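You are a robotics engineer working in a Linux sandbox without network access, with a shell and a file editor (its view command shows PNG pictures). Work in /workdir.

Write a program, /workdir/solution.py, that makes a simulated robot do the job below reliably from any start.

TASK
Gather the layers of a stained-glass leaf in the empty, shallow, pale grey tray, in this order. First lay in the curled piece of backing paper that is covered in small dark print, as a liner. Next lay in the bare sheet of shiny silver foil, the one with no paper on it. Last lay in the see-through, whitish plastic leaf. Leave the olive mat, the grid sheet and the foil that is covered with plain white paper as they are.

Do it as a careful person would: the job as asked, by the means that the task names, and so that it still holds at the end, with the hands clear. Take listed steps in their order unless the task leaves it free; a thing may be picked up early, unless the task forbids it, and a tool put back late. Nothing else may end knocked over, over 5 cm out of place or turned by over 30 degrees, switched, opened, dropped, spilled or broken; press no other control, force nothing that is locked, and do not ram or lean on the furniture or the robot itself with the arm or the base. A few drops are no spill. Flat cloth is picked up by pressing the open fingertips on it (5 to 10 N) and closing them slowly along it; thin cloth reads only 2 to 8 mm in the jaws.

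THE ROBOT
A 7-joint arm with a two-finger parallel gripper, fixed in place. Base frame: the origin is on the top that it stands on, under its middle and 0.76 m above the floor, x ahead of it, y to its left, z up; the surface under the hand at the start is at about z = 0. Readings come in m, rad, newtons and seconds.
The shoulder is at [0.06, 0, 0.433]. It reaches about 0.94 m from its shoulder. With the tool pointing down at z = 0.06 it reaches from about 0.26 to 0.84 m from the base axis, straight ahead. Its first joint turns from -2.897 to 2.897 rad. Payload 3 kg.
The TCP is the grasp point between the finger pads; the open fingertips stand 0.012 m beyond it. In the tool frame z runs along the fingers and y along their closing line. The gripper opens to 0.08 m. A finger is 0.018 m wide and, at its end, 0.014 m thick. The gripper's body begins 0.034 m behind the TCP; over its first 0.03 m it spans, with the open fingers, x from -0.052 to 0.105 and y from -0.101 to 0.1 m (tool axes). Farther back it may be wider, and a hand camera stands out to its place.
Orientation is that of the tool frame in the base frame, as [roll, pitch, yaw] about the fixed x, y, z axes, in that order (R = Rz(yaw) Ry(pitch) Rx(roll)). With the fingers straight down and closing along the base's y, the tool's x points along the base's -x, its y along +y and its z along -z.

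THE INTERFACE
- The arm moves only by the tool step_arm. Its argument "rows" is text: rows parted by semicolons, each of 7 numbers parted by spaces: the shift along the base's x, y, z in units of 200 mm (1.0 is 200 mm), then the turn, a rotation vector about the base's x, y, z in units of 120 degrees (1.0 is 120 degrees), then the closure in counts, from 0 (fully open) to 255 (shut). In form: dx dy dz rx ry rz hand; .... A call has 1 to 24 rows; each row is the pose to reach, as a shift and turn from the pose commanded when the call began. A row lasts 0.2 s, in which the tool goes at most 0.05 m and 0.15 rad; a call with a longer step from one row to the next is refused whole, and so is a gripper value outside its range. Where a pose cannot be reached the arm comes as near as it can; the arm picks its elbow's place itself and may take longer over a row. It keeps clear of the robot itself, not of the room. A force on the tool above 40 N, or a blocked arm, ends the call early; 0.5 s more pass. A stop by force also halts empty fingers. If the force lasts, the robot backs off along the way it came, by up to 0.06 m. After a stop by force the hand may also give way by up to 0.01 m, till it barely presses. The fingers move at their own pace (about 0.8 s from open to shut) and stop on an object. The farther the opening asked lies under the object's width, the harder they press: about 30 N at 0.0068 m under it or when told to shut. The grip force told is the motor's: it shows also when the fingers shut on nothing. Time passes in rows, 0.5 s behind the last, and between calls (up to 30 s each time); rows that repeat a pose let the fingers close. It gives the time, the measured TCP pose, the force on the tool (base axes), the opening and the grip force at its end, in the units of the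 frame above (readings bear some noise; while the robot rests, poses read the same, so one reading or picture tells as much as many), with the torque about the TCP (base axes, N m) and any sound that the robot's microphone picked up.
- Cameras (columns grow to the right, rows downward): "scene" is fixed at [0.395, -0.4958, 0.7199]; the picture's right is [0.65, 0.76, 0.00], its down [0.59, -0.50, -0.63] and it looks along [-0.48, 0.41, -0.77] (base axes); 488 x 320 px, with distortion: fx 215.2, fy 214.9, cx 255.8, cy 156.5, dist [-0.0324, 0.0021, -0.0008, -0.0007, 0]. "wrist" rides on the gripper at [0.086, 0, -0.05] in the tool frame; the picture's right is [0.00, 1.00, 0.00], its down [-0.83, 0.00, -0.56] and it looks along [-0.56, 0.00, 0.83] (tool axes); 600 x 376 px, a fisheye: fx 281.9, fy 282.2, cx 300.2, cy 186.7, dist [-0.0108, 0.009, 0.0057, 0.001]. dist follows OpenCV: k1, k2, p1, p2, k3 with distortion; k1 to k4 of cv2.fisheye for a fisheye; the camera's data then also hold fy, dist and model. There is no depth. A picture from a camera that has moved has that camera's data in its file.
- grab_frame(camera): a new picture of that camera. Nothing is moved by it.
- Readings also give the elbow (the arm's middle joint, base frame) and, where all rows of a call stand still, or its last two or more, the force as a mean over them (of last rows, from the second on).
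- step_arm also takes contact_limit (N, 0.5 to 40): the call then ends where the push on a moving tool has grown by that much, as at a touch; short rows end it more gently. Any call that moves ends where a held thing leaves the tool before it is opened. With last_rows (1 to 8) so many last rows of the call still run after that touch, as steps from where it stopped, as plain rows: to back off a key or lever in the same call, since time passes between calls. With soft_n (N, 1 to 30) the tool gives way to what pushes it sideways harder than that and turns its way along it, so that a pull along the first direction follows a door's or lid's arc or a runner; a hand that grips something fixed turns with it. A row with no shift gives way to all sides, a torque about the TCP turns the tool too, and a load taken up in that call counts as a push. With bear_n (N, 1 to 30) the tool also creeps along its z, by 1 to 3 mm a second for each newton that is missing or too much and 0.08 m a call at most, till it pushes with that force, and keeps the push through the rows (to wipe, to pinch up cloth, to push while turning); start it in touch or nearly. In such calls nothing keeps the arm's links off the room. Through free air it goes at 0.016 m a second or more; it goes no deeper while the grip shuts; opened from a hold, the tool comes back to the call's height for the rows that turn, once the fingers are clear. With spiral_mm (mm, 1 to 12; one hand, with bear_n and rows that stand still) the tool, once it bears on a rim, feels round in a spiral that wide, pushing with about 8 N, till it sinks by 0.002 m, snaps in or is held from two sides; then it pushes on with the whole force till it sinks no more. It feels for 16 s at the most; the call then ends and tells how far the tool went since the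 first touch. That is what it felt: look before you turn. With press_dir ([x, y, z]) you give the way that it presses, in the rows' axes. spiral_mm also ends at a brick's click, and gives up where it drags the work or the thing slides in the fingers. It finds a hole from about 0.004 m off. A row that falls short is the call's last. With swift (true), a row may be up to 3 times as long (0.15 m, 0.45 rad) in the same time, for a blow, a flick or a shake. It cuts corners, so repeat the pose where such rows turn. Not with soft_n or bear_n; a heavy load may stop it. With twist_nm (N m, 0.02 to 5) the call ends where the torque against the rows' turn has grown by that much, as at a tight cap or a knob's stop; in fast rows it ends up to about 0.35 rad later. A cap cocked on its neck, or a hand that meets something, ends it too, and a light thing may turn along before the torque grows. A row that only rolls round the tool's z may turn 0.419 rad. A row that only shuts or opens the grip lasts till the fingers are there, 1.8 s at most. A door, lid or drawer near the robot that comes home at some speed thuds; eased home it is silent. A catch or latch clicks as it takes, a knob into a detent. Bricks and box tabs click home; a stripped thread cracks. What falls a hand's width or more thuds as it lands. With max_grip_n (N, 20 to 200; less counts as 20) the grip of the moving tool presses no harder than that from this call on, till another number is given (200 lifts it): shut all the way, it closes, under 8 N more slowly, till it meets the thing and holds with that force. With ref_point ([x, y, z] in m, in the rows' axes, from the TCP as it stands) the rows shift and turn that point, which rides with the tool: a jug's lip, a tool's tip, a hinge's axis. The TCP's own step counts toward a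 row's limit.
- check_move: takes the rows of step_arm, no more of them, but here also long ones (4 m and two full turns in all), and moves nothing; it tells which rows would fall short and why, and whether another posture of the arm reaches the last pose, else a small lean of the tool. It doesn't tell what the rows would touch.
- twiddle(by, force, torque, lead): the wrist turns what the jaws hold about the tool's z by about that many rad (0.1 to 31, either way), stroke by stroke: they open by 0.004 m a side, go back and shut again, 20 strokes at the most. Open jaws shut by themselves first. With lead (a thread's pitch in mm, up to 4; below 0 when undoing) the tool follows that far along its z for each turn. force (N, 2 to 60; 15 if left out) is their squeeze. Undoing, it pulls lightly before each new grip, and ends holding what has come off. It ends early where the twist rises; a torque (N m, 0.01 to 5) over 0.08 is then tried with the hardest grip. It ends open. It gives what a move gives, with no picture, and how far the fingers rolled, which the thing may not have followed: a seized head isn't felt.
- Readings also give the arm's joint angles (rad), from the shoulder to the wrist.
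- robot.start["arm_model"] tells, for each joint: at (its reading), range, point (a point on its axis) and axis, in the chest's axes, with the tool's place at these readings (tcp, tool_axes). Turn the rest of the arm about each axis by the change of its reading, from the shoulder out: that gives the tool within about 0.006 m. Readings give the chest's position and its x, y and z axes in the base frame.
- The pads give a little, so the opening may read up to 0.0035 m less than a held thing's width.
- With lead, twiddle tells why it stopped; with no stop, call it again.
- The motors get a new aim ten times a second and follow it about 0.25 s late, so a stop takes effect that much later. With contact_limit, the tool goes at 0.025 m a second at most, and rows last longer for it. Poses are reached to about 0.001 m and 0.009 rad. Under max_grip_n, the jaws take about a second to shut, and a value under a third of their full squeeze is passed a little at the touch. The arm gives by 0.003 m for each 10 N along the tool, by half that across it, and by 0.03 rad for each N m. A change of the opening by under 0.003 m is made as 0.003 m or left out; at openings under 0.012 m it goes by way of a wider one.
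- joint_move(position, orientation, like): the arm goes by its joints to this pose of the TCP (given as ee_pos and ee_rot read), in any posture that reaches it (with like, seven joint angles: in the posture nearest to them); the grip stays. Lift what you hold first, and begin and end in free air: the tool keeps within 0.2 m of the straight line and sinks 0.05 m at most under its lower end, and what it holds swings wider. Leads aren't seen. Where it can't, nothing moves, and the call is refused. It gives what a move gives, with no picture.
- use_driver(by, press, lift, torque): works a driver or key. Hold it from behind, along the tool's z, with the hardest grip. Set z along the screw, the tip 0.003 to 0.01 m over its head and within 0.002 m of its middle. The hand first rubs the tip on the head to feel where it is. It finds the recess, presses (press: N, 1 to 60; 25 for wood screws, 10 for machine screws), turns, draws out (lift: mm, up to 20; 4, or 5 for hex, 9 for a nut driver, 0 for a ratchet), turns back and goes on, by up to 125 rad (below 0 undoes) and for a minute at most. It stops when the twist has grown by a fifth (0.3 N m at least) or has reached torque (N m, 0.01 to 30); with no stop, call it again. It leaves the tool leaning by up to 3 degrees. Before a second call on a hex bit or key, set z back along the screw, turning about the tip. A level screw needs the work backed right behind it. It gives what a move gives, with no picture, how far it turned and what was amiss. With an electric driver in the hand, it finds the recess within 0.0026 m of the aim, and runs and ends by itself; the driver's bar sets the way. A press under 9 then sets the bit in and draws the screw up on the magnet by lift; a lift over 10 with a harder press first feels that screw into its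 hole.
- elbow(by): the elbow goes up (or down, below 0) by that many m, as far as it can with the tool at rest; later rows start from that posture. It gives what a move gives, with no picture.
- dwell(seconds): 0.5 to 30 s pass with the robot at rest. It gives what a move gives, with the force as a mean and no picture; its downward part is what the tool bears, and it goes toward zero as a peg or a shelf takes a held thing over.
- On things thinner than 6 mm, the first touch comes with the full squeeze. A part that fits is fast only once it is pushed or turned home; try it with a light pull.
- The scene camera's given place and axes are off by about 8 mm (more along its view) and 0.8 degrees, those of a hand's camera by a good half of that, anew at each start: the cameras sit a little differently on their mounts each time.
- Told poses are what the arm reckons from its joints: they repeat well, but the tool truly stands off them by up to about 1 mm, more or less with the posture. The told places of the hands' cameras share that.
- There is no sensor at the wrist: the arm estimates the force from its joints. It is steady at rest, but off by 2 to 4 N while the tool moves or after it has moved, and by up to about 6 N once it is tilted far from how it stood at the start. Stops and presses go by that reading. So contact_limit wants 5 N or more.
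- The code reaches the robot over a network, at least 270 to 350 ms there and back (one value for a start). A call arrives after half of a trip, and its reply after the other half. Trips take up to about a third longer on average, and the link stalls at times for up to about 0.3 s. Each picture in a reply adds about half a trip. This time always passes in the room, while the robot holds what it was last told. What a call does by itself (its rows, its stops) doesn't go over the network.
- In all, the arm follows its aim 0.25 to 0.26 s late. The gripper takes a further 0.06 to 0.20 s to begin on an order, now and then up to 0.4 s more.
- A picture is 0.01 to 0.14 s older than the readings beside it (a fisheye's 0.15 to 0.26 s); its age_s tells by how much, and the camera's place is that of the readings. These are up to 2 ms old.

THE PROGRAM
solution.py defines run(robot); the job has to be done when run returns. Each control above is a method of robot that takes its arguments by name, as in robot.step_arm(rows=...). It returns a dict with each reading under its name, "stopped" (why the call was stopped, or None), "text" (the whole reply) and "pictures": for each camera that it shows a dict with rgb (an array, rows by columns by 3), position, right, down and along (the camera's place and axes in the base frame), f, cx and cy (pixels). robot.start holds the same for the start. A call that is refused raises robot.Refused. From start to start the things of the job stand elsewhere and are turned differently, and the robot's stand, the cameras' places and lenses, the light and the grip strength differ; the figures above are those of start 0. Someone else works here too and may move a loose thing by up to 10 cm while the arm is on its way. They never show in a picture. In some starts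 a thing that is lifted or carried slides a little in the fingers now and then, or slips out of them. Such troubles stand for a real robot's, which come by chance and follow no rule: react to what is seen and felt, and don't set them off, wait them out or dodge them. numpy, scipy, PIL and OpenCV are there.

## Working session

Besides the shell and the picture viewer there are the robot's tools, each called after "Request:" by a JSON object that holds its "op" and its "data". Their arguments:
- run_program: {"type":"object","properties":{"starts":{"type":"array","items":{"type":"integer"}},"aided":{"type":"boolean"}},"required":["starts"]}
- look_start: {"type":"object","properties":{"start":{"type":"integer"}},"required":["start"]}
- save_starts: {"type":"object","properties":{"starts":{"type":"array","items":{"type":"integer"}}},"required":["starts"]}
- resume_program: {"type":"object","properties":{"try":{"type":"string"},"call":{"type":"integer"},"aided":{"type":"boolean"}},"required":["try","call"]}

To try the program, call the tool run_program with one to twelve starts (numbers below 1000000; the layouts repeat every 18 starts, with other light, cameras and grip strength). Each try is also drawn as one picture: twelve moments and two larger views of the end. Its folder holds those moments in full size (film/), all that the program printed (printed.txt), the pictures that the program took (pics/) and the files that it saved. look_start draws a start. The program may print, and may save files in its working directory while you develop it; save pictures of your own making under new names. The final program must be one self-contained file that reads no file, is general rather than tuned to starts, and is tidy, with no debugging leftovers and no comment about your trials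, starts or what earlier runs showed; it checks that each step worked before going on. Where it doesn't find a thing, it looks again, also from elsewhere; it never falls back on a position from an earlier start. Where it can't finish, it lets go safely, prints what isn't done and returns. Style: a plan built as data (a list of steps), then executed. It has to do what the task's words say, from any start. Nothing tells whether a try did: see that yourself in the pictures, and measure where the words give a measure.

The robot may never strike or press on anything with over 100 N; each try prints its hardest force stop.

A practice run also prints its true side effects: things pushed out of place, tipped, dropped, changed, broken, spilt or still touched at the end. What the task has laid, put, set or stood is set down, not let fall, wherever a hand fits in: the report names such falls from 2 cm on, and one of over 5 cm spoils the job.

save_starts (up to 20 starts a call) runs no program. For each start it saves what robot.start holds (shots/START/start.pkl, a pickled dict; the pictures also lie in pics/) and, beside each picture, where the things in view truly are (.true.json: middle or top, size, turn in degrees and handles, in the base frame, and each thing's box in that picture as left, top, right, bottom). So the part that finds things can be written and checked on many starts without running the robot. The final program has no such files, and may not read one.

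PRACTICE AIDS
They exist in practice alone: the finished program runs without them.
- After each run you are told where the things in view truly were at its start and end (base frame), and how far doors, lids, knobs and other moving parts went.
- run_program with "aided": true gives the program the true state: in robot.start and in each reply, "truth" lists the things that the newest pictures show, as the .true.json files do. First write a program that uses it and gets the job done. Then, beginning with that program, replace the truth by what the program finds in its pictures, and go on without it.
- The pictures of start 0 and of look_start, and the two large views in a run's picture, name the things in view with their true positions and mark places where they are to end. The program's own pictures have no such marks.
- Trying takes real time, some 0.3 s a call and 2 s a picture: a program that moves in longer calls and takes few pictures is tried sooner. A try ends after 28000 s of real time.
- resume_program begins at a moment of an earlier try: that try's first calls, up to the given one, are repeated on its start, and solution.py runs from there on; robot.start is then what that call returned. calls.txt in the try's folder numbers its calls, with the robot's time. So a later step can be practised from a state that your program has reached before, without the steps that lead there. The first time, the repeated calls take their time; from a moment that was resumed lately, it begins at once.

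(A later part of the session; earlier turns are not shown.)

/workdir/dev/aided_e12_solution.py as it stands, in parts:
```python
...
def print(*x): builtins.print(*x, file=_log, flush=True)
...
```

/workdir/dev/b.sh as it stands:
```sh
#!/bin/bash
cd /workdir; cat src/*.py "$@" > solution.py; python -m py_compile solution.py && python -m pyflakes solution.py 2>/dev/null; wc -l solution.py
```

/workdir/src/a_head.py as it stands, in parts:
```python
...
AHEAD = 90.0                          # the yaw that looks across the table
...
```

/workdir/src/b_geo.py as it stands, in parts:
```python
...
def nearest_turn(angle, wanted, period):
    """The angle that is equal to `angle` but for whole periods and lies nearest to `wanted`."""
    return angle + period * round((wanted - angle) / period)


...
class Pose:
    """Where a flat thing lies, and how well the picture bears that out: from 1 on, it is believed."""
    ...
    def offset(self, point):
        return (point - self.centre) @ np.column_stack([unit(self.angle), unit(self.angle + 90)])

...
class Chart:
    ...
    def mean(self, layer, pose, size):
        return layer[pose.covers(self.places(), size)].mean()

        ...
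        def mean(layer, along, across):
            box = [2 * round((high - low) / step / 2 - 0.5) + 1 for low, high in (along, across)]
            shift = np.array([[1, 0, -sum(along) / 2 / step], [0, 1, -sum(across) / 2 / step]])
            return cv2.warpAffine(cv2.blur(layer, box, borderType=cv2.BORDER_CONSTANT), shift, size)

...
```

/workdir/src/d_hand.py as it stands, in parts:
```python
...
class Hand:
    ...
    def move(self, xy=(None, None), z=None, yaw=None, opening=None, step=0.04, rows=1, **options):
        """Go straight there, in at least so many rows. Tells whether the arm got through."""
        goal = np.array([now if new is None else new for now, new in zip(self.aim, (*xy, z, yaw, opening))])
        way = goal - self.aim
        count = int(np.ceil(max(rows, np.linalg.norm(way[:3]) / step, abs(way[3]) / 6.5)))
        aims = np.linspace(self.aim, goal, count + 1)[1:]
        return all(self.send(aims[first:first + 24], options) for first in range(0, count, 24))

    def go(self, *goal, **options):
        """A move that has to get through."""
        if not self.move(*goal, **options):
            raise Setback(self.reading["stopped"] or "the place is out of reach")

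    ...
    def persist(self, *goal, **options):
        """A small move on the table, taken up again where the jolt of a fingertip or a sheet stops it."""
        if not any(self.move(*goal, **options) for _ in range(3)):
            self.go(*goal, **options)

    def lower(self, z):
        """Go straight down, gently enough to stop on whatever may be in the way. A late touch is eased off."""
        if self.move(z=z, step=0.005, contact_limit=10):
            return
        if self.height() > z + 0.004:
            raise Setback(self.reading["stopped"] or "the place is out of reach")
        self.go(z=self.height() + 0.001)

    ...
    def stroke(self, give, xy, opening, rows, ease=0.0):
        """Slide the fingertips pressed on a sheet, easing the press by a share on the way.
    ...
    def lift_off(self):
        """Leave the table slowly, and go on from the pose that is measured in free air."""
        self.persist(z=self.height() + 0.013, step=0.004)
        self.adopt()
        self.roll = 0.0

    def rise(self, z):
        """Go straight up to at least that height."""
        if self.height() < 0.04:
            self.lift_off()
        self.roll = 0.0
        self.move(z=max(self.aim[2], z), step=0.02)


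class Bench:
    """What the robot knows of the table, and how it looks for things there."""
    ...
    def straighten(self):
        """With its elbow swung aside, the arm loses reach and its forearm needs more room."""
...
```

```bash
cd /workdir && for d in runs/0{17,28,33,46,48,50,56,57,58,59}_*/; do if [ -f $d/log.txt ]; then echo -n "$(basename $d) "; awk '/== pick up the foil/{f=1} /== carry the foil/{f=0} f' $d/log.txt | grep -E "w[0-9]\.[0-9] " | grep -E "flat" | head -1 | sed -E 's/.* p(\[[^]]*\]) (y[-0-9]+) .*(F\[[^]]*\]) (w[0-9.]+ g[0-9.]+).*flat/\1 \2 \3 \4/' | tr '\n' ' '; grep -E "^END" $d/log.txt | grep -oE "flat  c\[[^]]*\] top[0-9]+ o[0-9.]+" | grep -oE "o[01]\.[0-9]+"; fi; done
```

```text
017_start0 o0.95
017_start1 o1.0
017_start2 o1.0
017_start3 o1.0
017_start4 o0.9
017_start5 o1.0
017_start6 o1.0
017_start7 o1.0
017_start8 o0.96
028_start200 [581.8,86.0,13.4] y94 F[-2.7,2.0,9.2] w1.7 g9.8  c[582,100,5] top23 o0.72 [[546,47,1],[630,54,0],[622,151,14],[531,143,4]] o1.0
028_start213 [581.0,83.6,13.2] y94 F[0.8,0.2,5.6] w1.6 g20.2  c[580,99,4] top24 o0.74 [[542,47,0],[628,53,0],[623,152,3],[529,144,0]] o1.0
028_start228 028_start233 [582.9,36.2,13.1] y94 F[-2.5,0.3,9.2] w1.7 g35.1  c[582,49,5] top23 o0.69 [[546,-2,8],[630,4,3],[623,103,0],[531,89,0]] o1.0
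028_start235 028_start237 033_start202 [530.9,98.9,13.3] y94 F[-0.8,2.8,5.5] w1.8 g24.4  c[532,100,4] top23 o0.77 [[493,48,6],[581,54,0],[573,153,4],[483,144,0]] o1.0
033_start212 [581.5,51.9,13.2] y94 F[-0.8,1.2,7.1] w1.6 g37.6  c[582,50,4] top24 o0.76 [[542,-1,0],[631,5,0],[622,103,0],[535,94,7]] o1.0
033_start214 [530.6,48.7,13.4] y94 F[0.7,-0.9,9.0] w1.7 g31.2  c[531,50,4] top23 o0.72 [[496,-1,15],[580,4,0],[572,103,2],[483,95,0]] o1.0
033_start215 [579.6,50.4,13.3] y93 F[-0.3,0.6,6.2] w1.8 g41.0  c[581,50,4] top23 o0.73 [[544,-2,2],[630,5,0],[621,103,8],[534,95,0]] o1.0
033_start228 o1.0
033_start237 [580.3,99.6,13.5] y94 F[-1.0,0.0,6.5] w1.8 g21.9  c[581,100,4] top23 o0.74 [[543,49,6],[630,54,0],[622,153,1],[533,144,0]] o1.0
046_start114 [579.7,100.3,13.4] y94 F[0.1,0.8,5.2] w1.6 g22.6  c[582,100,4] top23 o0.72 [[547,50,16],[630,54,0],[622,153,2],[534,145,0]] o1.0
046_start215 [580.8,51.7,13.3] y94 F[-0.4,0.5,5.6] w1.8 g39.5  c[578,52,7] top27 o0.66 [[539,-1,4],[629,27,20],[588,110,0],[533,91,8]] o0.87
046_start235 [580.2,50.0,13.6] y94 F[-0.5,1.6,6.1] w1.8 g37.4  c[581,50,4] top23 o0.73 [[543,-2,5],[630,5,0],[621,104,2],[533,94,0]] o1.0
046_start237 [581.6,99.3,13.4] y94 F[-1.0,0.9,5.9] w1.8 g22.0  c[582,100,4] top23 o0.73 [[545,48,8],[631,55,0],[622,153,1],[534,144,0]] o1.0
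046_start439 [581.1,99.1,13.3] y94 F[0.0,-0.3,6.9] w1.6 g29.2  c[582,100,4] top23 o0.76 [[543,48,7],[630,54,0],[622,153,2],[533,144,0]] o1.0
046_start465 [580.6,101.0,13.0] y94 F[-0.4,0.1,7.9] w5.1 g3.6  c[582,101,6] top24 o0.69 [[554,44,3],[631,59,6],[624,154,7],[535,138,17]] o0.85
046_start478 [581.8,99.7,13.7] y94 F[0.3,-0.8,5.0] w1.7 g39.9  c[577,98,12] top43 o0.64 [[569,34,34],[634,78,11],[585,163,0],[529,124,43]] o0.95
046_start491 [580.2,99.2,13.8] y94 F[0.2,-1.7,7.6] w1.7 g44.2  c[581,100,4] top23 o0.72 [[547,50,18],[629,54,0],[621,153,0],[533,144,0]] o1.0
048_start202 [531.3,99.0,13.4] y94 F[-1.4,0.1,8.1] w1.8 g24.5  c[532,100,4] top23 o0.74 [[495,47,4],[581,55,0],[572,153,0],[484,145,0]] o0.97
048_start212 [580.9,51.5,13.3] y94 F[0.2,-0.6,5.3] w1.6 g38.4  c[582,50,4] top23 o0.76 [[542,-1,7],[631,5,0],[623,103,4],[534,95,0]] o1.0
048_start213 [580.8,98.8,13.2] y94 F[2.0,-0.5,3.8] w1.6 g19.4  c[582,100,4] top23 o0.77 [[541,47,2],[631,54,0],[623,153,1],[532,145,0]] o1.0
048_start215 [581.2,50.9,13.0] y94 F[0.6,1.8,4.0] w1.8 g40.7  c[584,48,6] top23 o0.74 [[543,-3,7],[631,5,2],[622,103,0],[536,90,16]] o1.0
048_start235 [581.2,50.3,13.5] y94 F[0.3,-0.5,6.2] w1.8 g37.6  c[583,50,4] top23 o0.76 [[543,-2,0],[631,5,0],[622,103,4],[535,95,3]] o1.0
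048_start465 [580.1,100.3,13.7] y94 F[1.4,0.8,4.6] w1.7 g26.0  c[584,98,7] top34 o0.58 [[579,40,0],[630,56,6],[622,154,6],[559,116,34]] o0.78
050_start114 [580.1,100.2,13.2] y94 F[-0.6,2.2,4.8] w1.6 g23.1  c[581,100,5] top23 o0.74 [[543,48,4],[629,54,5],[621,153,4],[533,144,0]] o1.0
050_start215 [580.2,50.4,13.1] y94 F[0.1,-0.6,3.8] w1.8 g40.6  c[581,50,4] top23 o0.76 [[543,-1,12],[630,4,0],[622,104,2],[532,95,0]] o1.0
050_start235 [580.1,50.4,13.5] y94 F[0.1,-0.1,6.7] w1.8 g37.8  c[582,50,4] top23 o0.72 [[547,-1,14],[630,5,3],[621,103,0],[533,94,0]] o1.0
050_start237 [581.4,100.0,13.4] y94 F[-1.0,0.1,6.9] w1.8 g22.0  c[582,100,4] top23 o0.73 [[545,48,8],[631,55,0],[622,154,2],[534,144,0]] o1.0
050_start478 [581.4,99.4,13.3] y94 F[0.5,-1.3,6.0] w1.7 g40.2  c[582,100,4] top23 o0.72 [[544,48,7],[631,55,0],[621,153,6],[533,144,0]] o1.0
056_start202 o1.0
056_start304 [531.0,49.8,13.1] y94 F[-1.7,-0.7,5.1] w1.6 g41.2  c[532,50,4] top23 o0.77 [[493,-2,8],[581,4,0],[574,103,1],[483,95,0]] o1.0
056_start308 [582.6,101.1,14.0] y94 F[-1.0,-0.9,6.9] w1.8 g32.1  c[581,100,5] top23 o0.73 [[538,47,0],[627,56,15],[623,153,0],[532,147,0]] o1.0
057_start202 [531.1,98.7,13.1] y94 F[-0.1,0.8,8.6] w1.8 g24.9  c[533,100,4] top23 o0.73 [[494,48,0],[581,54,0],[573,153,4],[485,144,7]] o1.0
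057_start304 o1.0
058_start202 [530.6,99.9,13.1] y94 F[-1.4,-0.8,7.5] w1.8 g25.3  c[532,101,4] top23 o0.74 [[494,48,2],[580,55,0],[572,154,2],[484,145,0]] o1.0
058_start304 [531.3,50.0,13.1] y94 F[-1.0,-2.3,3.6] w1.6 g41.0  c[532,50,4] top23 o0.76 [[492,-2,7],[581,4,0],[573,103,2],[483,94,0]] o1.0
058_start307 [580.1,49.1,13.7] y94 F[-2.7,-1.7,6.5] w1.7 g43.4  c[575,53,7] top33 o0.57 [[536,-3,1],[596,37,33],[581,110,0],[531,96,10]] o0.83
059_start202 [531.0,98.1,13.3] y94 F[-1.2,-0.5,5.7] w1.8 g22.4  c[529,102,7] top24 o0.62 [[493,48,13],[576,79,24],[536,161,0],[483,139,9]] o0.82
059_start305 [581.8,50.4,13.3] y94 F[-0.5,-0.9,5.6] w1.7 g32.8  c[582,50,4] top23 o0.78 [[541,-2,5],[632,4,0],[624,103,0],[532,95,0]] o1.0
059_start307 [580.2,50.4,13.6] y94 F[-1.0,-1.0,4.6] w1.7 g43.8  c[581,49,4] top23 o0.76 [[540,-3,0],[631,4,0],[622,103,0],[532,95,5]] o1.0
```

```bash
cd /workdir && cat > dev/x_foil.py <<'EOF'

# ===== experiment: repeated foil pinches (aided)
class _R:
    def __init__(s, r): s.r, s.start, s.Refused, s.T = r, r.start, r.Refused, {}; s.note(r.start)
    def note(s, rep):
        for t in rep.get('truth') or []: s.T[t['name']] = t
        return rep
    def step_arm(s, **k): return s.note(s.r.step_arm(**k))
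    def grab_frame(s, **k): return s.note(s.r.grab_frame(**k))
    def check_move(s, **k): return s.r.check_move(**k)
    def joint_move(s, **k): return s.note(s.r.joint_move(**k))
    def foil(s): return s.T['flat foil piece']
def foil_pose(R):
    c = np.array(R.foil()['own_corners'])[:, :2]; d = c[1] - c[0] + c[2] - c[3]
    return Pose(c.mean(0), np.degrees(np.arctan2(d[1], d[0])))
def st(R, h, pose):
    t = R.foil(); c = np.array(t['own_corners'])
    loc = np.column_stack([pose.offset(c[:, :2]), c[:, 2]])
    return f"w{h.reading['gripper_width']*1e3:.1f} g{h.reading['gripper_force']:.0f} F{h.reading['wrist_force'][2]:.0f} top{t['top_z']*1e3:.0f} o{t['lies_open']} " + str(np.round(loc*1e3).astype(int).tolist()).replace(' ', '')
def run(robot):
    R = _R(robot); b = Bench(R); h = b.hand; b.straighten()
    rng = np.random.default_rng(int(abs(robot.start['ee_pos'][0])*1e4 + robot.start['pictures']['wrist']['f']*1e3))
    out = open('trials.txt', 'w')
    def say(*a): print(*a, file=out, flush=True)
    h.go(z=0.27); h.go((0.55, 0.05), 0.2, 90)
    names = list(VARIANTS); k0 = rng.integers(len(names))
    for n in range(N_TRIALS):
        try:
            pose = foil_pose(R); name = names[(n + k0) % len(names)]; V = VARIANTS[name]
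            if R.foil()['lies_open'] < 0.97: break
            grip = Pose(pose.centre + rng.normal(0, 0.001, 2), nearest_turn(pose.angle + 90 + rng.normal(0, 1), AHEAD, 180))
            h.go(grip.centre, 0.04, grip.angle, V['w0']); h.move(z=0.015, step=0.005)
            say('==', n, name, st(R, h, pose))
            V['pinch'](h, grip, lambda tag: say('   ', tag, st(R, h, pose)))
            h.lift_off(); h.persist(z=0.1, step=0.02); say('    up', st(R, h, pose))
            h.go(grip.centre + [-0.05, 0.1]); h.go(grip.centre); say('    back', st(R, h, pose))
            h.go(z=0.025, step=0.01); h.lower(0.0155); h.persist(z=0.0135); h.persist(opening=0.012, rows=2)
            h.move(rows=8, bear_n=9)
            for opening in (0.03, 0.05): h.move(opening=opening, rows=5, bear_n=9)
            h.rise(0.04); say('    END', name, n, st(R, h, pose))
        except (Setback, robot.Refused) as e:
            say('ERR', e); h.rise(0.04)
def staged(h, grip, log):
    w = h.aim[4]
    for o in (w - 0.02, w - 0.04, 0.012, 0.0):
        if o < 0.012 and o > 0 or o >= h.aim[4] - 0.003: continue
        h.stroke(0.0028, grip.centre, opening=o, rows=4); log(f'{o*1e3:.0f}')
def plain(h, grip, log):
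    h.stroke(0.0028, grip.centre, opening=0.0, rows=12); log('shut')
EOF
cat > dev/xv4.py <<'EOF'
N_TRIALS = 4
VARIANTS = dict(w66=dict(w0=0.066, pinch=staged), w52=dict(w0=0.052, pinch=staged), w46=dict(w0=0.046, pinch=staged))
EOF
dev/b.sh dev/x_foil.py dev/xv4.py
```

```text
1067 solution.py
```

Request:
{"op": "run_program", "data": {"starts": [215,465,478], "aided": true}}

```text
start 215: the program ran to its end; ended at 48 s after 22 calls; force stops 0; side effects: none; picture: runs/060_start215/film.png
truly, at the start (base frame, m): printed backing paper middle [0.298, 0.115, 0.004], its own corners [[0.289, 0.068, 0.01], [0.357, 0.069, 0.001], [0.356, 0.163, 0.0], [0.287, 0.162, 0.01]], 77% lying open; marker tray middle [0.243, 0.524, 0.011], turned -89.0 degrees; flat foil piece middle [0.58, 0.05, 0.0], its own corners [[0.514, -0.005, 0.0], [0.653, 0.005, 0.0], [0.646, 0.105, 0.0], [0.507, 0.095, 0.0]], 100% lying open; uncolored acetate leaf middle [0.135, 0.352, 0.0], its own corners [[0.101, 0.343, 0.0], [0.145, 0.317, 0.0], [0.164, 0.36, 0.0], [0.127, 0.386, 0.0]], 100% lying open; glue stick middle [-0.12, 0.56, 0.049], turned 0.0 degrees; glue bottle middle [-0.05, 0.55, 0.088], turned 0.0 degrees; tape dispenser middle [-0.27, 0.545, 0.036], turned 0.0 degrees; embossing folder cover middle [-0.3, 0.372, 0.049], turned to -0.0 degrees (shut 0.0, open 99.0); press bed middle [-0.3, 0.375, 0.04], slid to 0.0 (shut 0.0, open 0.23); pen pot middle [0.05, 0.535, 0.049], turned 0.0 degrees; pencil middle [-0.07, 0.35, 0.004], turned 80.0 degrees; eraser middle [-0.12, 0.235, 0.006], turned 15.0 degrees; embossing press middle [-0.415, 0.375, 0.059], turned 0.0 degrees; press crank middle [-0.415, 0.249, 0.103], turned to 0.0 degrees (shut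 0.0, open 360.0)
truly, at the end (base frame, m): printed backing paper middle [0.298, 0.115, 0.004], its own corners [[0.289, 0.068, 0.01], [0.357, 0.069, 0.001], [0.356, 0.163, 0.0], [0.287, 0.162, 0.01]], 77% lying open; marker tray middle [0.243, 0.524, 0.011], turned -89.0 degrees; flat foil piece middle [0.573, 0.053, 0.007], its own corners [[0.523, -0.005, 0.012], [0.644, 0.02, 0.014], [0.618, 0.114, 0.009], [0.506, 0.086, 0.016]], 91% lying open; uncolored acetate leaf middle [0.135, 0.352, 0.0], its own corners [[0.101, 0.343, 0.0], [0.145, 0.317, 0.0], [0.164, 0.36, 0.0], [0.127, 0.386, 0.0]], 100% lying open; ink pad middle [0.73, 0.075, 0.008], turned 0.0 degrees; brush tip cap middle [0.478, 0.166, 0.007], turned -176.0 degrees; card with a powdered leaf middle [0.585, 0.225, 0.0], its own corners [[0.635, 0.149, 0.0], [0.64, 0.297, 0.0], [0.535, 0.301, 0.0], [0.53, 0.153, 0.0]], 100% lying open; marker middle [0.475, 0.211, 0.007], turned -176.0 degrees; brush tip cap middle [0.457, 0.215, 0.007], turned 9.0 degrees; brush tip cap middle [0.41, 0.213, 0.008], turned 176.0 degrees; brush tip cap middle [0.377, 0.179, 0.008], turned -23.0 degrees; wood block stamp middle [0.835, 0.04, 0.014], turned 6.0 degrees; felt ink dauber middle [0.83, 0.11, 0.032], turned 0.0 degrees; marker middle [0.449, 0.26, 0.007], turned 9.0 degrees; fine tip cap middle [0.47, 0.288, 0.007], turned -176.0 degrees; marker middle [0.384, 0.224, 0.008], turned 5.0 degrees
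truly, parts that move: embossing folder cover turns from 0 (shut) to 99 (open) degrees: -0 at the start, -0 to -0 on the way, -0 at the end; press bed slides from 0 (shut) to 230 (open) mm: 0 at the start, 0 to 0 on the way, 0 at the end; press crank turns from 0 (shut) to 360 (open) degrees: 0 at the start, 0 to 0 on the way, 0 at the end

start 465: the program ran to its end; ended at 130 s after 68 calls; force stops 0; side effects: none; picture: runs/060_start465/film.png
truly, at the start (base frame, m): printed backing paper middle [0.298, 0.165, 0.004], its own corners [[0.289, 0.118, 0.01], [0.357, 0.119, 0.001], [0.356, 0.213, 0.0], [0.287, 0.212, 0.01]], 77% lying open; marker tray middle [0.214, 0.562, 0.011], turned -85.0 degrees; flat foil piece middle [0.58, 0.1, 0.0], its own corners [[0.514, 0.045, 0.0], [0.653, 0.055, 0.0], [0.646, 0.155, 0.0], [0.507, 0.145, 0.0]], 100% lying open; uncolored acetate leaf middle [0.135, 0.402, 0.0], its own corners [[0.101, 0.393, 0.0], [0.145, 0.367, 0.0], [0.164, 0.41, 0.0], [0.127, 0.436, 0.0]], 100% lying open; embossing folder cover middle [-0.3, 0.422, 0.049], turned to -0.0 degrees (shut 0.0, open 99.0); pencil middle [-0.07, 0.4, 0.004], turned 80.0 degrees; press bed middle [-0.3, 0.425, 0.04], slid to 0.0 (shut 0.0, open 0.23); eraser middle [-0.12, 0.285, 0.006], turned 15.0 degrees; glue bottle middle [-0.05, 0.6, 0.088], turned 0.0 degrees; glue stick middle [-0.12, 0.61, 0.049], turned 0.0 degrees; press crank middle [-0.415, 0.299, 0.103], turned to 0.0 degrees (shut 0.0, open 360.0); press roller middle [-0.415, 0.425, 0.071], turned to 0.0 degrees (shut 0.0, open 360.0); tape dispenser middle [-0.27, 0.595, 0.036], turned 0.0 degrees; pen pot middle [0.05, 0.585, 0.049], turned 0.0 degrees; cream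 card middle [-0.105, 0.14, 0.0], its own corners [[-0.05, 0.068, 0.0], [-0.055, 0.216, 0.0], [-0.16, 0.212, 0.0], [-0.155, 0.064, 0.0]], 100% lying open; embossing press middle [-0.415, 0.425, 0.059], turned 0.0 degrees
truly, at the end (base frame, m): printed backing paper middle [0.298, 0.165, 0.004], its own corners [[0.289, 0.118, 0.01], [0.357, 0.119, 0.001], [0.356, 0.213, 0.0], [0.287, 0.212, 0.01]], 77% lying open; marker tray middle [0.214, 0.562, 0.011], turned -85.0 degrees; flat foil piece middle [0.581, 0.101, 0.005], its own corners [[0.533, 0.043, 0.012], [0.643, 0.063, 0.019], [0.633, 0.158, 0.005], [0.513, 0.139, 0.0]], 95% lying open; uncolored acetate leaf middle [0.135, 0.402, 0.0], its own corners [[0.101, 0.393, 0.0], [0.145, 0.367, 0.0], [0.164, 0.41, 0.0], [0.127, 0.436, 0.0]], 100% lying open; ink pad middle [0.73, 0.125, 0.008], turned 0.0 degrees; brush tip cap middle [0.478, 0.216, 0.007], turned -176.0 degrees; card with a powdered leaf middle [0.585, 0.275, 0.0], its own corners [[0.635, 0.199, 0.0], [0.64, 0.347, 0.0], [0.535, 0.351, 0.0], [0.53, 0.203, 0.0]], 100% lying open; marker middle [0.475, 0.261, 0.007], turned -176.0 degrees; brush tip cap middle [0.457, 0.265, 0.007], turned 9.0 degrees; brush tip cap middle [0.41, 0.263, 0.008], turned 176.0 degrees; brush tip cap middle [0.377, 0.229, 0.008], turned -23.0 degrees; wood block stamp middle [0.835, 0.09, 0.014], turned 6.0 degrees; felt ink dauber middle [0.83, 0.16, 0.032], turned 0.0 degrees; marker middle [0.449, 0.31, 0.007], turned 9.0 degrees; fine tip cap middle [0.47, 0.338, 0.007], turned -176.0 degrees; marker middle [0.384, 0.274, 0.008], turned 5.0 degrees
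truly, parts that move: embossing folder cover turns from 0 (shut) to 99 (open) degrees: -0 at the start, -0 to -0 on the way, -0 at the end; press bed slides from 0 (shut) to 230 (open) mm: 0 at the start, 0 to 0 on the way, 0 at the end; press crank turns from 0 (shut) to 360 (open) degrees: 0 at the start, 0 to 0 on the way, 0 at the end; press roller turns from 0 (shut) to 360 (open) degrees: 0 at the start, 0 to 0 on the way, 0 at the end

start 478: the program ran to its end; ended at 108 s after 52 calls; force stops 0; side effects: none; picture: runs/060_start478/film.png
truly, at the start (base frame, m): printed backing paper middle [0.298, 0.165, 0.004], its own corners [[0.289, 0.118, 0.01], [0.357, 0.119, 0.001], [0.356, 0.213, 0.0], [0.287, 0.212, 0.01]], 77% lying open; marker tray middle [0.243, 0.528, 0.011], turned -88.0 degrees; flat foil piece middle [0.58, 0.1, 0.0], its own corners [[0.514, 0.045, 0.0], [0.653, 0.055, 0.0], [0.646, 0.155, 0.0], [0.507, 0.145, 0.0]], 100% lying open; uncolored acetate leaf middle [0.135, 0.402, 0.0], its own corners [[0.101, 0.393, 0.0], [0.145, 0.367, 0.0], [0.164, 0.41, 0.0], [0.127, 0.436, 0.0]], 100% lying open; eraser middle [-0.12, 0.285, 0.006], turned 15.0 degrees; pencil middle [-0.07, 0.4, 0.004], turned 80.0 degrees; embossing folder cover middle [-0.3, 0.422, 0.049], turned to -0.0 degrees (shut 0.0, open 99.0); cream card middle [-0.105, 0.14, 0.0], its own corners [[-0.05, 0.068, 0.0], [-0.055, 0.216, 0.0], [-0.16, 0.212, 0.0], [-0.155, 0.064, 0.0]], 100% lying open; press bed middle [-0.3, 0.425, 0.04], slid to 0.0 (shut 0.0, open 0.23); glue bottle middle [-0.05, 0.6, 0.088], turned 0.0 degrees; brown kraft card middle [-0.235, 0.135, 0.0], its own corners [[-0.186, 0.058, 0.0], [-0.179, 0.206, 0.0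], [-0.284, 0.212, 0.0], [-0.291, 0.064, 0.0]], 100% lying open; glue stick middle [-0.12, 0.61, 0.049], turned 0.0 degrees; pen pot middle [0.05, 0.585, 0.049], turned 0.0 degrees; press roller middle [-0.415, 0.425, 0.071], turned to 0.0 degrees (shut 0.0, open 360.0); crinkled foil piece middle [0.186, 0.184, 0.002], its own corners [[0.131, 0.123, 0.0], [0.243, 0.15, 0.004], [0.239, 0.244, 0.004], [0.115, 0.216, 0.001]], 100% lying open; white backing paper middle [0.191, 0.195, 0.003], its own corners [[0.13, 0.134, 0.001], [0.221, 0.18, 0.018], [0.257, 0.255, 0.007], [0.11, 0.222, 0.001]], 95% lying open
truly, at the end (base frame, m): printed backing paper middle [0.298, 0.165, 0.004], its own corners [[0.289, 0.118, 0.01], [0.357, 0.119, 0.001], [0.356, 0.213, 0.0], [0.287, 0.212, 0.01]], 77% lying open; marker tray middle [0.243, 0.528, 0.011], turned -88.0 degrees; flat foil piece middle [0.592, 0.103, 0.007], its own corners [[0.553, 0.05, 0.014], [0.653, 0.071, 0.021], [0.621, 0.151, 0.021], [0.535, 0.141, 0.009]], 76% lying open; uncolored acetate leaf middle [0.135, 0.402, 0.0], its own corners [[0.101, 0.393, 0.0], [0.145, 0.367, 0.0], [0.164, 0.41, 0.0], [0.127, 0.436, 0.0]], 100% lying open; ink pad middle [0.73, 0.125, 0.008], turned 0.0 degrees; brush tip cap middle [0.478, 0.216, 0.007], turned -176.0 degrees; card with a powdered leaf middle [0.585, 0.275, 0.0], its own corners [[0.635, 0.199, 0.0], [0.64, 0.347, 0.0], [0.535, 0.351, 0.0], [0.53, 0.203, 0.0]], 100% lying open; marker middle [0.475, 0.261, 0.007], turned -176.0 degrees; brush tip cap middle [0.457, 0.265, 0.007], turned 9.0 degrees; brush tip cap middle [0.41, 0.263, 0.008], turned 176.0 degrees; brush tip cap middle [0.377, 0.229, 0.008], turned -23.0 degrees; wood block stamp middle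 [0.835, 0.09, 0.014], turned 6.0 degrees; felt ink dauber middle [0.83, 0.16, 0.032], turned 0.0 degrees; marker middle [0.449, 0.31, 0.007], turned 9.0 degrees; fine tip cap middle [0.47, 0.338, 0.007], turned -176.0 degrees; marker middle [0.384, 0.274, 0.008], turned 5.0 degrees
truly, parts that move: embossing folder cover turns from 0 (shut) to 99 (open) degrees: -0 at the start, -0 to -0 on the way, -0 at the end; press bed slides from 0 (shut) to 230 (open) mm: 0 at the start, 0 to 0 on the way, 0 at the end; press roller turns from 0 (shut) to 360 (open) degrees: 0 at the start, 0 to 0 on the way, 0 at the end; stapler arm turns from 0 (shut) to 9 (open) degrees: -0 at the start, -0 to -0 on the way, -0 at the end
```

```bash
cd /workdir && for d in runs/060_*; do echo "## $d"; cat $d/trials.txt; done
```

```text
## runs/060_start215
== 0 w46 w46.4 g0 F0 top0 o1.0 [[-70,-50,0],[70,-50,0],[70,50,0],[-70,50,0]]
    26 w25.3 g1 F6 top20 o1.0 [[-63,-47,0],[71,-48,0],[67,52,0],[-55,52,6]]
    12 w11.8 g0 F6 top26 o0.98 [[-57,-45,0],[67,-47,0],[61,53,2],[-46,52,8]]
    0 w1.6 g41 F6 top24 o0.72 [[-43,-44,21],[72,-14,19],[28,71,0],[-46,46,8]]
    up w1.6 g42 F-1 top113 o0.74 [[-46,-27,113],[70,-19,94],[29,69,87],[-45,45,70]]
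    back w1.6 g41 F-1 top114 o0.74 [[-46,-27,114],[70,-19,94],[29,70,88],[-45,46,71]]
    END w46 0 w49.4 g0 F-1 top23 o0.91 [[-61,-51,12],[62,-35,14],[42,61,9],[-71,41,16]]
## runs/060_start465
== 0 w66 w66.0 g0 F0 top0 o1.0 [[-70,-50,0],[70,-50,0],[70,50,0],[-70,50,0]]
    46 w45.6 g0 F6 top20 o0.98 [[-60,-49,0],[60,-50,0],[61,50,0],[-59,50,0]]
    26 w25.2 g0 F6 top23 o0.86 [[-49,-49,0],[48,-52,0],[53,48,0],[-48,51,0]]
    12 w11.2 g0 F5 top23 o0.78 [[-44,-48,7],[46,-50,0],[49,49,5],[-42,51,0]]
    0 w1.7 g26 F4 top23 o0.74 [[-40,-49,8],[49,-47,0],[44,52,5],[-46,47,0]]
    up w1.7 g26 F-2 top110 o0.64 [[-39,-49,73],[42,-46,70],[33,51,57],[-39,47,60]]
    back w1.7 g26 F-1 top111 o0.66 [[-39,-49,72],[42,-46,71],[33,51,58],[-38,47,60]]
    END w66 0 w49.6 g0 F-0 top29 o1.0 [[-60,-50,23],[57,-45,29],[65,51,15],[-69,46,10]]
== 1 w52 w52.4 g0 F-0 top26 o1.0 [[-64,-48,12],[60,-45,26],[71,49,5],[-66,48,6]]
    32 w30.9 g0 F5 top22 o0.93 [[-54,-48,6],[52,-48,22],[61,47,6],[-55,49,0]]
    12 w10.5 g0 F5 top23 o0.76 [[-44,-48,6],[38,-50,22],[55,44,7],[-45,49,0]]
    0 w1.7 g25 F4 top24 o0.71 [[-40,-49,4],[40,-45,23],[47,48,0],[-44,47,0]]
    up w1.7 g26 F-2 top110 o0.64 [[-36,-50,66],[43,-46,76],[36,49,59],[-36,47,58]]
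    back w1.7 g27 F-1 top110 o0.67 [[-37,-50,67],[42,-45,76],[36,49,60],[-37,47,59]]
    END w52 1 w50.0 g0 F-3 top23 o1.0 [[-61,-50,6],[61,-46,23],[69,49,3],[-66,46,3]]
== 2 w46 w46.2 g0 F1 top23 o1.0 [[-63,-48,6],[59,-47,23],[69,47,3],[-65,48,3]]
    26 w24.5 g0 F4 top23 o0.91 [[-56,-46,6],[49,-46,23],[57,49,3],[-52,50,1]]
    12 w10.9 g0 F4 top23 o0.77 [[-50,-46,4],[42,-47,23],[50,48,3],[-46,51,1]]
    0 w1.7 g26 F3 top23 o0.73 [[-42,-49,3],[38,-47,22],[47,47,3],[-44,48,1]]
    up w1.7 g26 F-1 top110 o0.63 [[-32,-50,57],[41,-49,75],[41,46,66],[-36,48,58]]
    back w1.7 g26 F-0 top110 o0.63 [[-31,-50,58],[41,-48,75],[42,47,68],[-35,49,59]]
    END w46 2 w50.0 g0 F-1 top19 o0.95 [[-54,-50,12],[58,-46,19],[62,49,5],[-60,47,0]]
## runs/060_start478
== 0 w46 w45.8 g0 F-2 top0 o1.0 [[-70,-50,0],[70,-50,0],[70,50,0],[-70,50,0]]
    26 w25.2 g0 F5 top9 o1.0 [[-68,-50,0],[64,-50,3],[65,48,0],[-70,49,0]]
    12 w11.5 g1 F6 top12 o1.0 [[-69,-50,0],[59,-50,4],[60,48,0],[-71,48,0]]
    0 w0.0 g31 F8 top15 o0.96 [[-64,-49,0],[56,-50,6],[58,47,0],[-64,50,0]]
    up w0.0 g31 F-2 top16 o0.97 [[-65,-49,0],[54,-51,1],[57,47,0],[-66,50,0]]
    back w0.0 g30 F-1 top16 o0.97 [[-65,-49,0],[54,-51,1],[57,47,0],[-66,50,0]]
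    END w46 0 w49.9 g0 F-1 top12 o1.0 [[-53,-48,3],[70,-50,4],[70,49,2],[-52,51,1]]
== 1 w66 w66.0 g0 F0 top13 o1.0 [[-60,-49,3],[62,-49,5],[61,50,0],[-61,50,1]]
    46 w44.6 g1 F6 top18 o0.74 [[-50,-47,6],[50,-51,3],[54,48,0],[-48,50,5]]
    26 w24.5 g1 F6 top22 o0.66 [[-41,-48,0],[47,-49,2],[46,47,8],[-38,50,6]]
    12 w11.5 g1 F8 top16 o0.62 [[-36,-47,5],[46,-45,11],[36,49,13],[-32,50,2]]
    0 w1.7 g40 F9 top20 o0.54 [[-27,-51,0],[51,-31,13],[16,47,20],[-37,44,7]]
    up w1.7 g40 F-2 top104 o0.56 [[-25,-51,72],[51,-32,81],[18,52,96],[-38,36,104]]
    back w1.7 g40 F-1 top103 o0.54 [[-26,-51,71],[50,-32,81],[17,52,96],[-39,36,103]]
    END w66 1 w50.4 g0 F-2 top21 o0.76 [[-38,-49,14],[63,-34,21],[35,48,21],[-51,43,9]]
```

```bash
cd /workdir && cat > dev/xv4.py <<'EOF'
N_TRIALS = 6
def raised(w1, z, w2=0.0):
    def f(h, grip, log):
        h.stroke(0.0028, grip.centre, opening=w1, rows=8); log('pleat')
        h.persist(z=z, step=0.002); h.persist(opening=w2, rows=4); log('shut')
    return f
VARIANTS = dict(A=dict(w0=0.066, pinch=raised(0.022, 0.0165)), B=dict(w0=0.066, pinch=raised(0.014, 0.0165)))
EOF
dev/b.sh dev/x_foil.py dev/xv4.py
```

```text
1072 solution.py
```

Request:
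{"op": "run_program", "data": {"starts": [215,491,478], "aided": true}}

```text
start 215: the program ran to its end; ended at 129 s after 62 calls; force stops 0; side effects: none; picture: runs/061_start215/film.png
truly, at the start (base frame, m): printed backing paper middle [0.298, 0.115, 0.004], its own corners [[0.289, 0.068, 0.01], [0.357, 0.069, 0.001], [0.356, 0.163, 0.0], [0.287, 0.162, 0.01]], 77% lying open; marker tray middle [0.243, 0.524, 0.011], turned -89.0 degrees; flat foil piece middle [0.58, 0.05, 0.0], its own corners [[0.514, -0.005, 0.0], [0.653, 0.005, 0.0], [0.646, 0.105, 0.0], [0.507, 0.095, 0.0]], 100% lying open; uncolored acetate leaf middle [0.135, 0.352, 0.0], its own corners [[0.101, 0.343, 0.0], [0.145, 0.317, 0.0], [0.164, 0.36, 0.0], [0.127, 0.386, 0.0]], 100% lying open; glue stick middle [-0.12, 0.56, 0.049], turned 0.0 degrees; glue bottle middle [-0.05, 0.55, 0.088], turned 0.0 degrees; tape dispenser middle [-0.27, 0.545, 0.036], turned 0.0 degrees; embossing folder cover middle [-0.3, 0.372, 0.049], turned to -0.0 degrees (shut 0.0, open 99.0); press bed middle [-0.3, 0.375, 0.04], slid to 0.0 (shut 0.0, open 0.23); pen pot middle [0.05, 0.535, 0.049], turned 0.0 degrees; pencil middle [-0.07, 0.35, 0.004], turned 80.0 degrees; eraser middle [-0.12, 0.235, 0.006], turned 15.0 degrees; embossing press middle [-0.415, 0.375, 0.059], turned 0.0 degrees; press crank middle [-0.415, 0.249, 0.103], turned to 0.0 degrees (shut 0.0, open 360.0)
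truly, at the end (base frame, m): printed backing paper middle [0.298, 0.115, 0.004], its own corners [[0.289, 0.068, 0.01], [0.357, 0.069, 0.001], [0.356, 0.163, 0.0], [0.287, 0.162, 0.01]], 77% lying open; marker tray middle [0.243, 0.524, 0.011], turned -89.0 degrees; flat foil piece middle [0.575, 0.051, 0.008], its own corners [[0.526, -0.002, 0.022], [0.64, 0.013, 0.016], [0.622, 0.098, 0.024], [0.504, 0.085, 0.013]], 86% lying open; uncolored acetate leaf middle [0.135, 0.352, 0.0], its own corners [[0.101, 0.343, 0.0], [0.145, 0.317, 0.0], [0.164, 0.36, 0.0], [0.127, 0.386, 0.0]], 100% lying open; brush tip cap middle [0.478, 0.166, 0.007], turned -176.0 degrees; ink pad middle [0.73, 0.075, 0.008], turned 0.0 degrees; card with a powdered leaf middle [0.585, 0.225, 0.0], its own corners [[0.635, 0.149, 0.0], [0.64, 0.297, 0.0], [0.535, 0.301, 0.0], [0.53, 0.153, 0.0]], 100% lying open; marker middle [0.475, 0.211, 0.007], turned -176.0 degrees; brush tip cap middle [0.457, 0.215, 0.007], turned 9.0 degrees; brush tip cap middle [0.377, 0.179, 0.008], turned -23.0 degrees; marker middle [0.449, 0.26, 0.007], turned 9.0 degrees; fine tip cap middle [0.47, 0.288, 0.007], turned -176.0 degrees; marker middle [0.384, 0.224, 0.008], turned 5.0 degrees; wood block stamp middle [0.835, 0.04, 0.014], turned 6.0 degrees; felt ink dauber middle [0.83, 0.11, 0.032], turned 0.0 degrees; marker middle [0.413, 0.258, 0.008], turned 176.0 degrees
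truly, parts that move: embossing folder cover turns from 0 (shut) to 99 (open) degrees: -0 at the start, -0 to -0 on the way, -0 at the end; press bed slides from 0 (shut) to 230 (open) mm: 0 at the start, 0 to 0 on the way, 0 at the end; press crank turns from 0 (shut) to 360 (open) degrees: 0 at the start, 0 to 0 on the way, 0 at the end

start 491: the program ran to its end; ended at 53 s after 26 calls; force stops 0; side effects: none; picture: runs/061_start491/film.png
truly, at the start (base frame, m): printed backing paper middle [0.298, 0.165, 0.004], its own corners [[0.289, 0.118, 0.01], [0.357, 0.119, 0.001], [0.356, 0.213, 0.0], [0.287, 0.212, 0.01]], 77% lying open; marker tray middle [0.219, 0.528, 0.011], turned 170.0 degrees; flat foil piece middle [0.58, 0.1, 0.0], its own corners [[0.514, 0.045, 0.0], [0.653, 0.055, 0.0], [0.646, 0.155, 0.0], [0.507, 0.145, 0.0]], 100% lying open; uncolored acetate leaf middle [0.135, 0.402, 0.0], its own corners [[0.101, 0.393, 0.0], [0.145, 0.367, 0.0], [0.164, 0.41, 0.0], [0.127, 0.436, 0.0]], 100% lying open; pencil middle [-0.07, 0.4, 0.004], turned 80.0 degrees; eraser middle [-0.12, 0.285, 0.006], turned 15.0 degrees; glue bottle middle [-0.05, 0.6, 0.088], turned 0.0 degrees; pen pot middle [0.05, 0.585, 0.049], turned 0.0 degrees; glue stick middle [-0.12, 0.61, 0.049], turned 0.0 degrees; embossing folder cover middle [-0.3, 0.422, 0.049], turned to -0.0 degrees (shut 0.0, open 99.0); press bed middle [-0.3, 0.425, 0.04], slid to 0.0 (shut 0.0, open 0.23); cream card middle [-0.105, 0.14, 0.0], its own corners [[-0.05, 0.068, 0.0], [-0.055, 0.216, 0.0], [-0.16, 0.212, 0.0], [-0.155, 0.064, 0.0]], 100% lying open; white backing paper middle [0.191, 0.195, 0.003], its own corners [[0.13, 0.134, 0.001], [0.221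, 0.18, 0.018], [0.257, 0.255, 0.007], [0.11, 0.222, 0.001]], 95% lying open; crinkled foil piece middle [0.186, 0.184, 0.002], its own corners [[0.131, 0.123, 0.0], [0.243, 0.15, 0.004], [0.239, 0.244, 0.004], [0.115, 0.216, 0.001]], 100% lying open; bone folder middle [0.263, 0.39, 0.003], turned 8.0 degrees; grid paper sheet middle [0.198, 0.2, 0.0], its own corners [[-0.018, 0.06, 0.0], [0.414, 0.06, 0.0], [0.414, 0.34, 0.0], [-0.018, 0.34, 0.0]], 100% lying open
truly, at the end (base frame, m): printed backing paper middle [0.298, 0.165, 0.004], its own corners [[0.289, 0.118, 0.01], [0.357, 0.119, 0.001], [0.356, 0.213, 0.0], [0.287, 0.212, 0.01]], 77% lying open; marker tray middle [0.219, 0.528, 0.011], turned 170.0 degrees; flat foil piece middle [0.584, 0.1, 0.005], its own corners [[0.528, 0.052, 0.014], [0.646, 0.054, 0.005], [0.639, 0.153, 0.004], [0.525, 0.148, 0.0]], 96% lying open; uncolored acetate leaf middle [0.135, 0.402, 0.0], its own corners [[0.101, 0.393, 0.0], [0.145, 0.367, 0.0], [0.164, 0.41, 0.0], [0.127, 0.436, 0.0]], 100% lying open; brush tip cap middle [0.478, 0.216, 0.007], turned -176.0 degrees; ink pad middle [0.73, 0.125, 0.008], turned 0.0 degrees; card with a powdered leaf middle [0.585, 0.275, 0.0], its own corners [[0.635, 0.199, 0.0], [0.64, 0.347, 0.0], [0.535, 0.351, 0.0], [0.53, 0.203, 0.0]], 100% lying open; marker middle [0.475, 0.261, 0.007], turned -176.0 degrees; brush tip cap middle [0.457, 0.265, 0.007], turned 9.0 degrees; brush tip cap middle [0.41, 0.263, 0.008], turned 176.0 degrees; brush tip cap middle [0.377, 0.229, 0.008], turned -23.0 degrees; marker middle [0.449, 0.31, 0.007], turned 9.0 degrees; felt ink dauber middle [0.83, 0.16, 0.032], turned 0.0 degrees; fine tip cap middle [0.47, 0.338, 0.007], turned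 -176.0 degrees; marker middle [0.384, 0.274, 0.008], turned 5.0 degrees; marker middle [0.413, 0.308, 0.008], turned 176.0 degrees
truly, parts that move: embossing folder cover turns from 0 (shut) to 99 (open) degrees: -0 at the start, -0 to -0 on the way, -0 at the end; press bed slides from 0 (shut) to 230 (open) mm: 0 at the start, 0 to 0 on the way, 0 at the end

start 478: the program ran to its end; ended at 192 s after 91 calls; force stops 0; side effects: none; picture: runs/061_start478/film.png
truly, at the start (base frame, m): printed backing paper middle [0.298, 0.165, 0.004], its own corners [[0.289, 0.118, 0.01], [0.357, 0.119, 0.001], [0.356, 0.213, 0.0], [0.287, 0.212, 0.01]], 77% lying open; marker tray middle [0.243, 0.528, 0.011], turned -88.0 degrees; flat foil piece middle [0.58, 0.1, 0.0], its own corners [[0.514, 0.045, 0.0], [0.653, 0.055, 0.0], [0.646, 0.155, 0.0], [0.507, 0.145, 0.0]], 100% lying open; uncolored acetate leaf middle [0.135, 0.402, 0.0], its own corners [[0.101, 0.393, 0.0], [0.145, 0.367, 0.0], [0.164, 0.41, 0.0], [0.127, 0.436, 0.0]], 100% lying open; eraser middle [-0.12, 0.285, 0.006], turned 15.0 degrees; pencil middle [-0.07, 0.4, 0.004], turned 80.0 degrees; embossing folder cover middle [-0.3, 0.422, 0.049], turned to -0.0 degrees (shut 0.0, open 99.0); cream card middle [-0.105, 0.14, 0.0], its own corners [[-0.05, 0.068, 0.0], [-0.055, 0.216, 0.0], [-0.16, 0.212, 0.0], [-0.155, 0.064, 0.0]], 100% lying open; press bed middle [-0.3, 0.425, 0.04], slid to 0.0 (shut 0.0, open 0.23); glue bottle middle [-0.05, 0.6, 0.088], turned 0.0 degrees; brown kraft card middle [-0.235, 0.135, 0.0], its own corners [[-0.186, 0.058, 0.0], [-0.179, 0.206, 0.0], [-0.284, 0.212, 0.0], [-0.291, 0.064, 0.0]], 100% lying open; glue stick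 middle [-0.12, 0.61, 0.049], turned 0.0 degrees; pen pot middle [0.05, 0.585, 0.049], turned 0.0 degrees; press roller middle [-0.415, 0.425, 0.071], turned to 0.0 degrees (shut 0.0, open 360.0); crinkled foil piece middle [0.186, 0.184, 0.002], its own corners [[0.131, 0.123, 0.0], [0.243, 0.15, 0.004], [0.239, 0.244, 0.004], [0.115, 0.216, 0.001]], 100% lying open; white backing paper middle [0.191, 0.195, 0.003], its own corners [[0.13, 0.134, 0.001], [0.221, 0.18, 0.018], [0.257, 0.255, 0.007], [0.11, 0.222, 0.001]], 95% lying open
truly, at the end (base frame, m): printed backing paper middle [0.298, 0.165, 0.004], its own corners [[0.289, 0.118, 0.01], [0.357, 0.119, 0.001], [0.356, 0.213, 0.0], [0.287, 0.212, 0.01]], 77% lying open; marker tray middle [0.243, 0.528, 0.011], turned -88.0 degrees; flat foil piece middle [0.586, 0.101, 0.006], its own corners [[0.538, 0.04, 0.008], [0.655, 0.066, 0.01], [0.637, 0.163, 0.001], [0.541, 0.117, 0.037]], 96% lying open; uncolored acetate leaf middle [0.135, 0.402, 0.0], its own corners [[0.101, 0.393, 0.0], [0.145, 0.367, 0.0], [0.164, 0.41, 0.0], [0.127, 0.436, 0.0]], 100% lying open; ink pad middle [0.73, 0.125, 0.008], turned 0.0 degrees; brush tip cap middle [0.478, 0.216, 0.007], turned -176.0 degrees; card with a powdered leaf middle [0.585, 0.275, 0.0], its own corners [[0.635, 0.199, 0.0], [0.64, 0.347, 0.0], [0.535, 0.351, 0.0], [0.53, 0.203, 0.0]], 100% lying open; marker middle [0.475, 0.261, 0.007], turned -176.0 degrees; brush tip cap middle [0.457, 0.265, 0.007], turned 9.0 degrees; brush tip cap middle [0.41, 0.263, 0.008], turned 176.0 degrees; brush tip cap middle [0.377, 0.229, 0.008], turned -23.0 degrees; felt ink dauber middle [0.83, 0.16, 0.032], turned 0.0 degrees; marker middle [0.449, 0.31, 0.007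], turned 9.0 degrees; fine tip cap middle [0.47, 0.338, 0.007], turned -176.0 degrees; marker middle [0.384, 0.274, 0.008], turned 5.0 degrees; marker middle [0.413, 0.308, 0.008], turned 176.0 degrees
truly, parts that move: embossing folder cover turns from 0 (shut) to 99 (open) degrees: -0 at the start, -0 to -0 on the way, -0 at the end; press bed slides from 0 (shut) to 230 (open) mm: 0 at the start, 0 to 0 on the way, 0 at the end; press roller turns from 0 (shut) to 360 (open) degrees: 0 at the start, 0 to 0 on the way, 0 at the end; stapler arm turns from 0 (shut) to 9 (open) degrees: -0 at the start, -0 to -0 on the way, -0 at the end
```

```bash
cd /workdir && for d in runs/061_*; do echo "## $d"; grep -vE "^    up|^==" $d/trials.txt; done
```

```text
## runs/061_start215
    pleat w13.1 g2 F7 top23 o0.77 [[-45,-50,0],[47,-49,0],[48,49,6],[-45,50,0]]
    shut w1.8 g41 F-1 top27 o0.76 [[-45,-51,2],[46,-48,0],[44,50,2],[-48,49,0]]
    back w1.8 g41 F-0 top111 o0.61 [[-43,-48,70],[41,-47,64],[27,29,102],[-47,43,74]]
    END B 0 w49.8 g0 F-2 top35 o1.0 [[-62,-53,16],[67,-48,15],[39,42,35],[-66,45,24]]
    pleat w20.6 g0 F6 top29 o0.72 [[-38,-46,10],[52,-45,4],[38,50,25],[-43,50,5]]
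    shut w1.8 g41 F-2 top26 o0.71 [[-45,-47,6],[47,-44,3],[39,54,15],[-43,48,25]]
    back w1.8 g41 F0 top111 o0.72 [[-44,-46,92],[45,-43,74],[40,54,93],[-42,50,109]]
    END A 1 w49.4 g0 F1 top24 o0.98 [[-66,-43,14],[69,-42,7],[53,54,24],[-62,53,21]]
    pleat w13.6 g1 F7 top25 o0.57 [[-40,-31,25],[51,-36,20],[40,52,0],[-41,46,6]]
    shut w1.8 g17 F-1 top26 o0.57 [[-42,-31,26],[46,-41,18],[38,48,4],[-43,43,13]]
    back w1.8 g18 F-1 top111 o0.58 [[-41,-31,110],[46,-40,98],[36,52,89],[-45,47,87]]
    END B 2 w50.1 g0 F-1 top24 o0.86 [[-51,-49,22],[64,-44,16],[53,42,24],[-66,39,13]]
## runs/061_start478
    pleat w14.2 g1 F6 top23 o0.87 [[-54,-46,0],[44,-51,0],[47,49,0],[-47,54,0]]
    shut w1.7 g40 F0 top26 o0.78 [[-45,-52,0],[48,-49,0],[45,51,0],[-49,49,0]]
    back w1.7 g40 F-2 top110 o0.62 [[-34,-52,54],[36,-49,56],[35,51,58],[-39,49,55]]
    END B 0 w49.9 g0 F-1 top10 o1.0 [[-65,-52,1],[72,-47,2],[67,52,0],[-67,47,0]]
    pleat w21.1 g0 F8 top23 o0.78 [[-46,-50,0],[47,-51,1],[47,48,0],[-45,49,0]]
    shut w1.7 g40 F-0 top24 o0.78 [[-46,-50,0],[47,-50,1],[45,50,0],[-47,49,0]]
    back w1.7 g40 F-2 top107 o0.67 [[-33,-49,51],[37,-48,58],[35,51,58],[-38,51,58]]
    END A 1 w49.4 g0 F-1 top9 o1.0 [[-66,-51,1],[70,-48,3],[67,51,1],[-67,49,0]]
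    pleat w13.0 g2 F8 top23 o0.76 [[-42,-49,4],[48,-49,1],[45,49,10],[-41,49,0]]
    shut w1.7 g40 F-1 top27 o0.74 [[-45,-50,0],[44,-49,1],[43,49,2],[-46,47,0]]
    back w1.7 g40 F-1 top110 o0.61 [[-36,-48,58],[35,-48,58],[36,51,60],[-41,34,93]]
    END B 2 w49.9 g0 F-1 top34 o1.0 [[-68,-47,9],[63,-49,18],[66,50,8],[-43,32,34]]
    pleat w20.4 g1 F7 top33 o0.68 [[-55,-35,8],[37,-50,7],[49,47,0],[-22,26,33]]
    shut w1.7 g40 F-1 top33 o0.61 [[-40,-46,5],[42,-43,12],[41,55,0],[-22,21,33]]
    back w1.7 g40 F-0 top107 o0.59 [[-36,-45,66],[37,-44,62],[38,54,67],[-42,25,97]]
    END A 3 w50.4 g0 F-2 top37 o0.96 [[-60,-46,8],[60,-44,10],[61,55,1],[-42,29,37]]
## runs/061_start491
    pleat w14.1 g1 F9 top23 o0.77 [[-44,-50,0],[48,-50,0],[47,50,0],[-45,49,0]]
    shut w1.7 g44 F2 top26 o0.76 [[-47,-51,0],[45,-50,0],[44,49,0],[-48,49,0]]
    back w1.7 g44 F2 top109 o0.67 [[-48,-45,75],[39,-50,64],[37,49,60],[-38,49,55]]
    END B 0 w49.8 g0 F2 top20 o0.96 [[-55,-44,14],[63,-51,5],[63,49,4],[-51,52,0]]
```

```bash
cd /workdir && cat > dev/xv4.py <<'EOF'
N_TRIALS = 6
def raised(w1, z, w2=0.0, **k):
    def f(h, grip, log):
        h.move(max_grip_n=200)
        h.stroke(0.0028, grip.centre, opening=w1, rows=8); log('pleat')
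        h.persist(z=z, step=0.002); h.persist(opening=w2, rows=4, **k); log('shut')
    return f
VARIANTS = dict(C=dict(w0=0.066, pinch=raised(0.018, 0.016, 0.004)), D=dict(w0=0.066, pinch=raised(0.018, 0.016, max_grip_n=20)))
EOF
dev/b.sh dev/x_foil.py dev/xv4.py
```

```text
1073 solution.py
```

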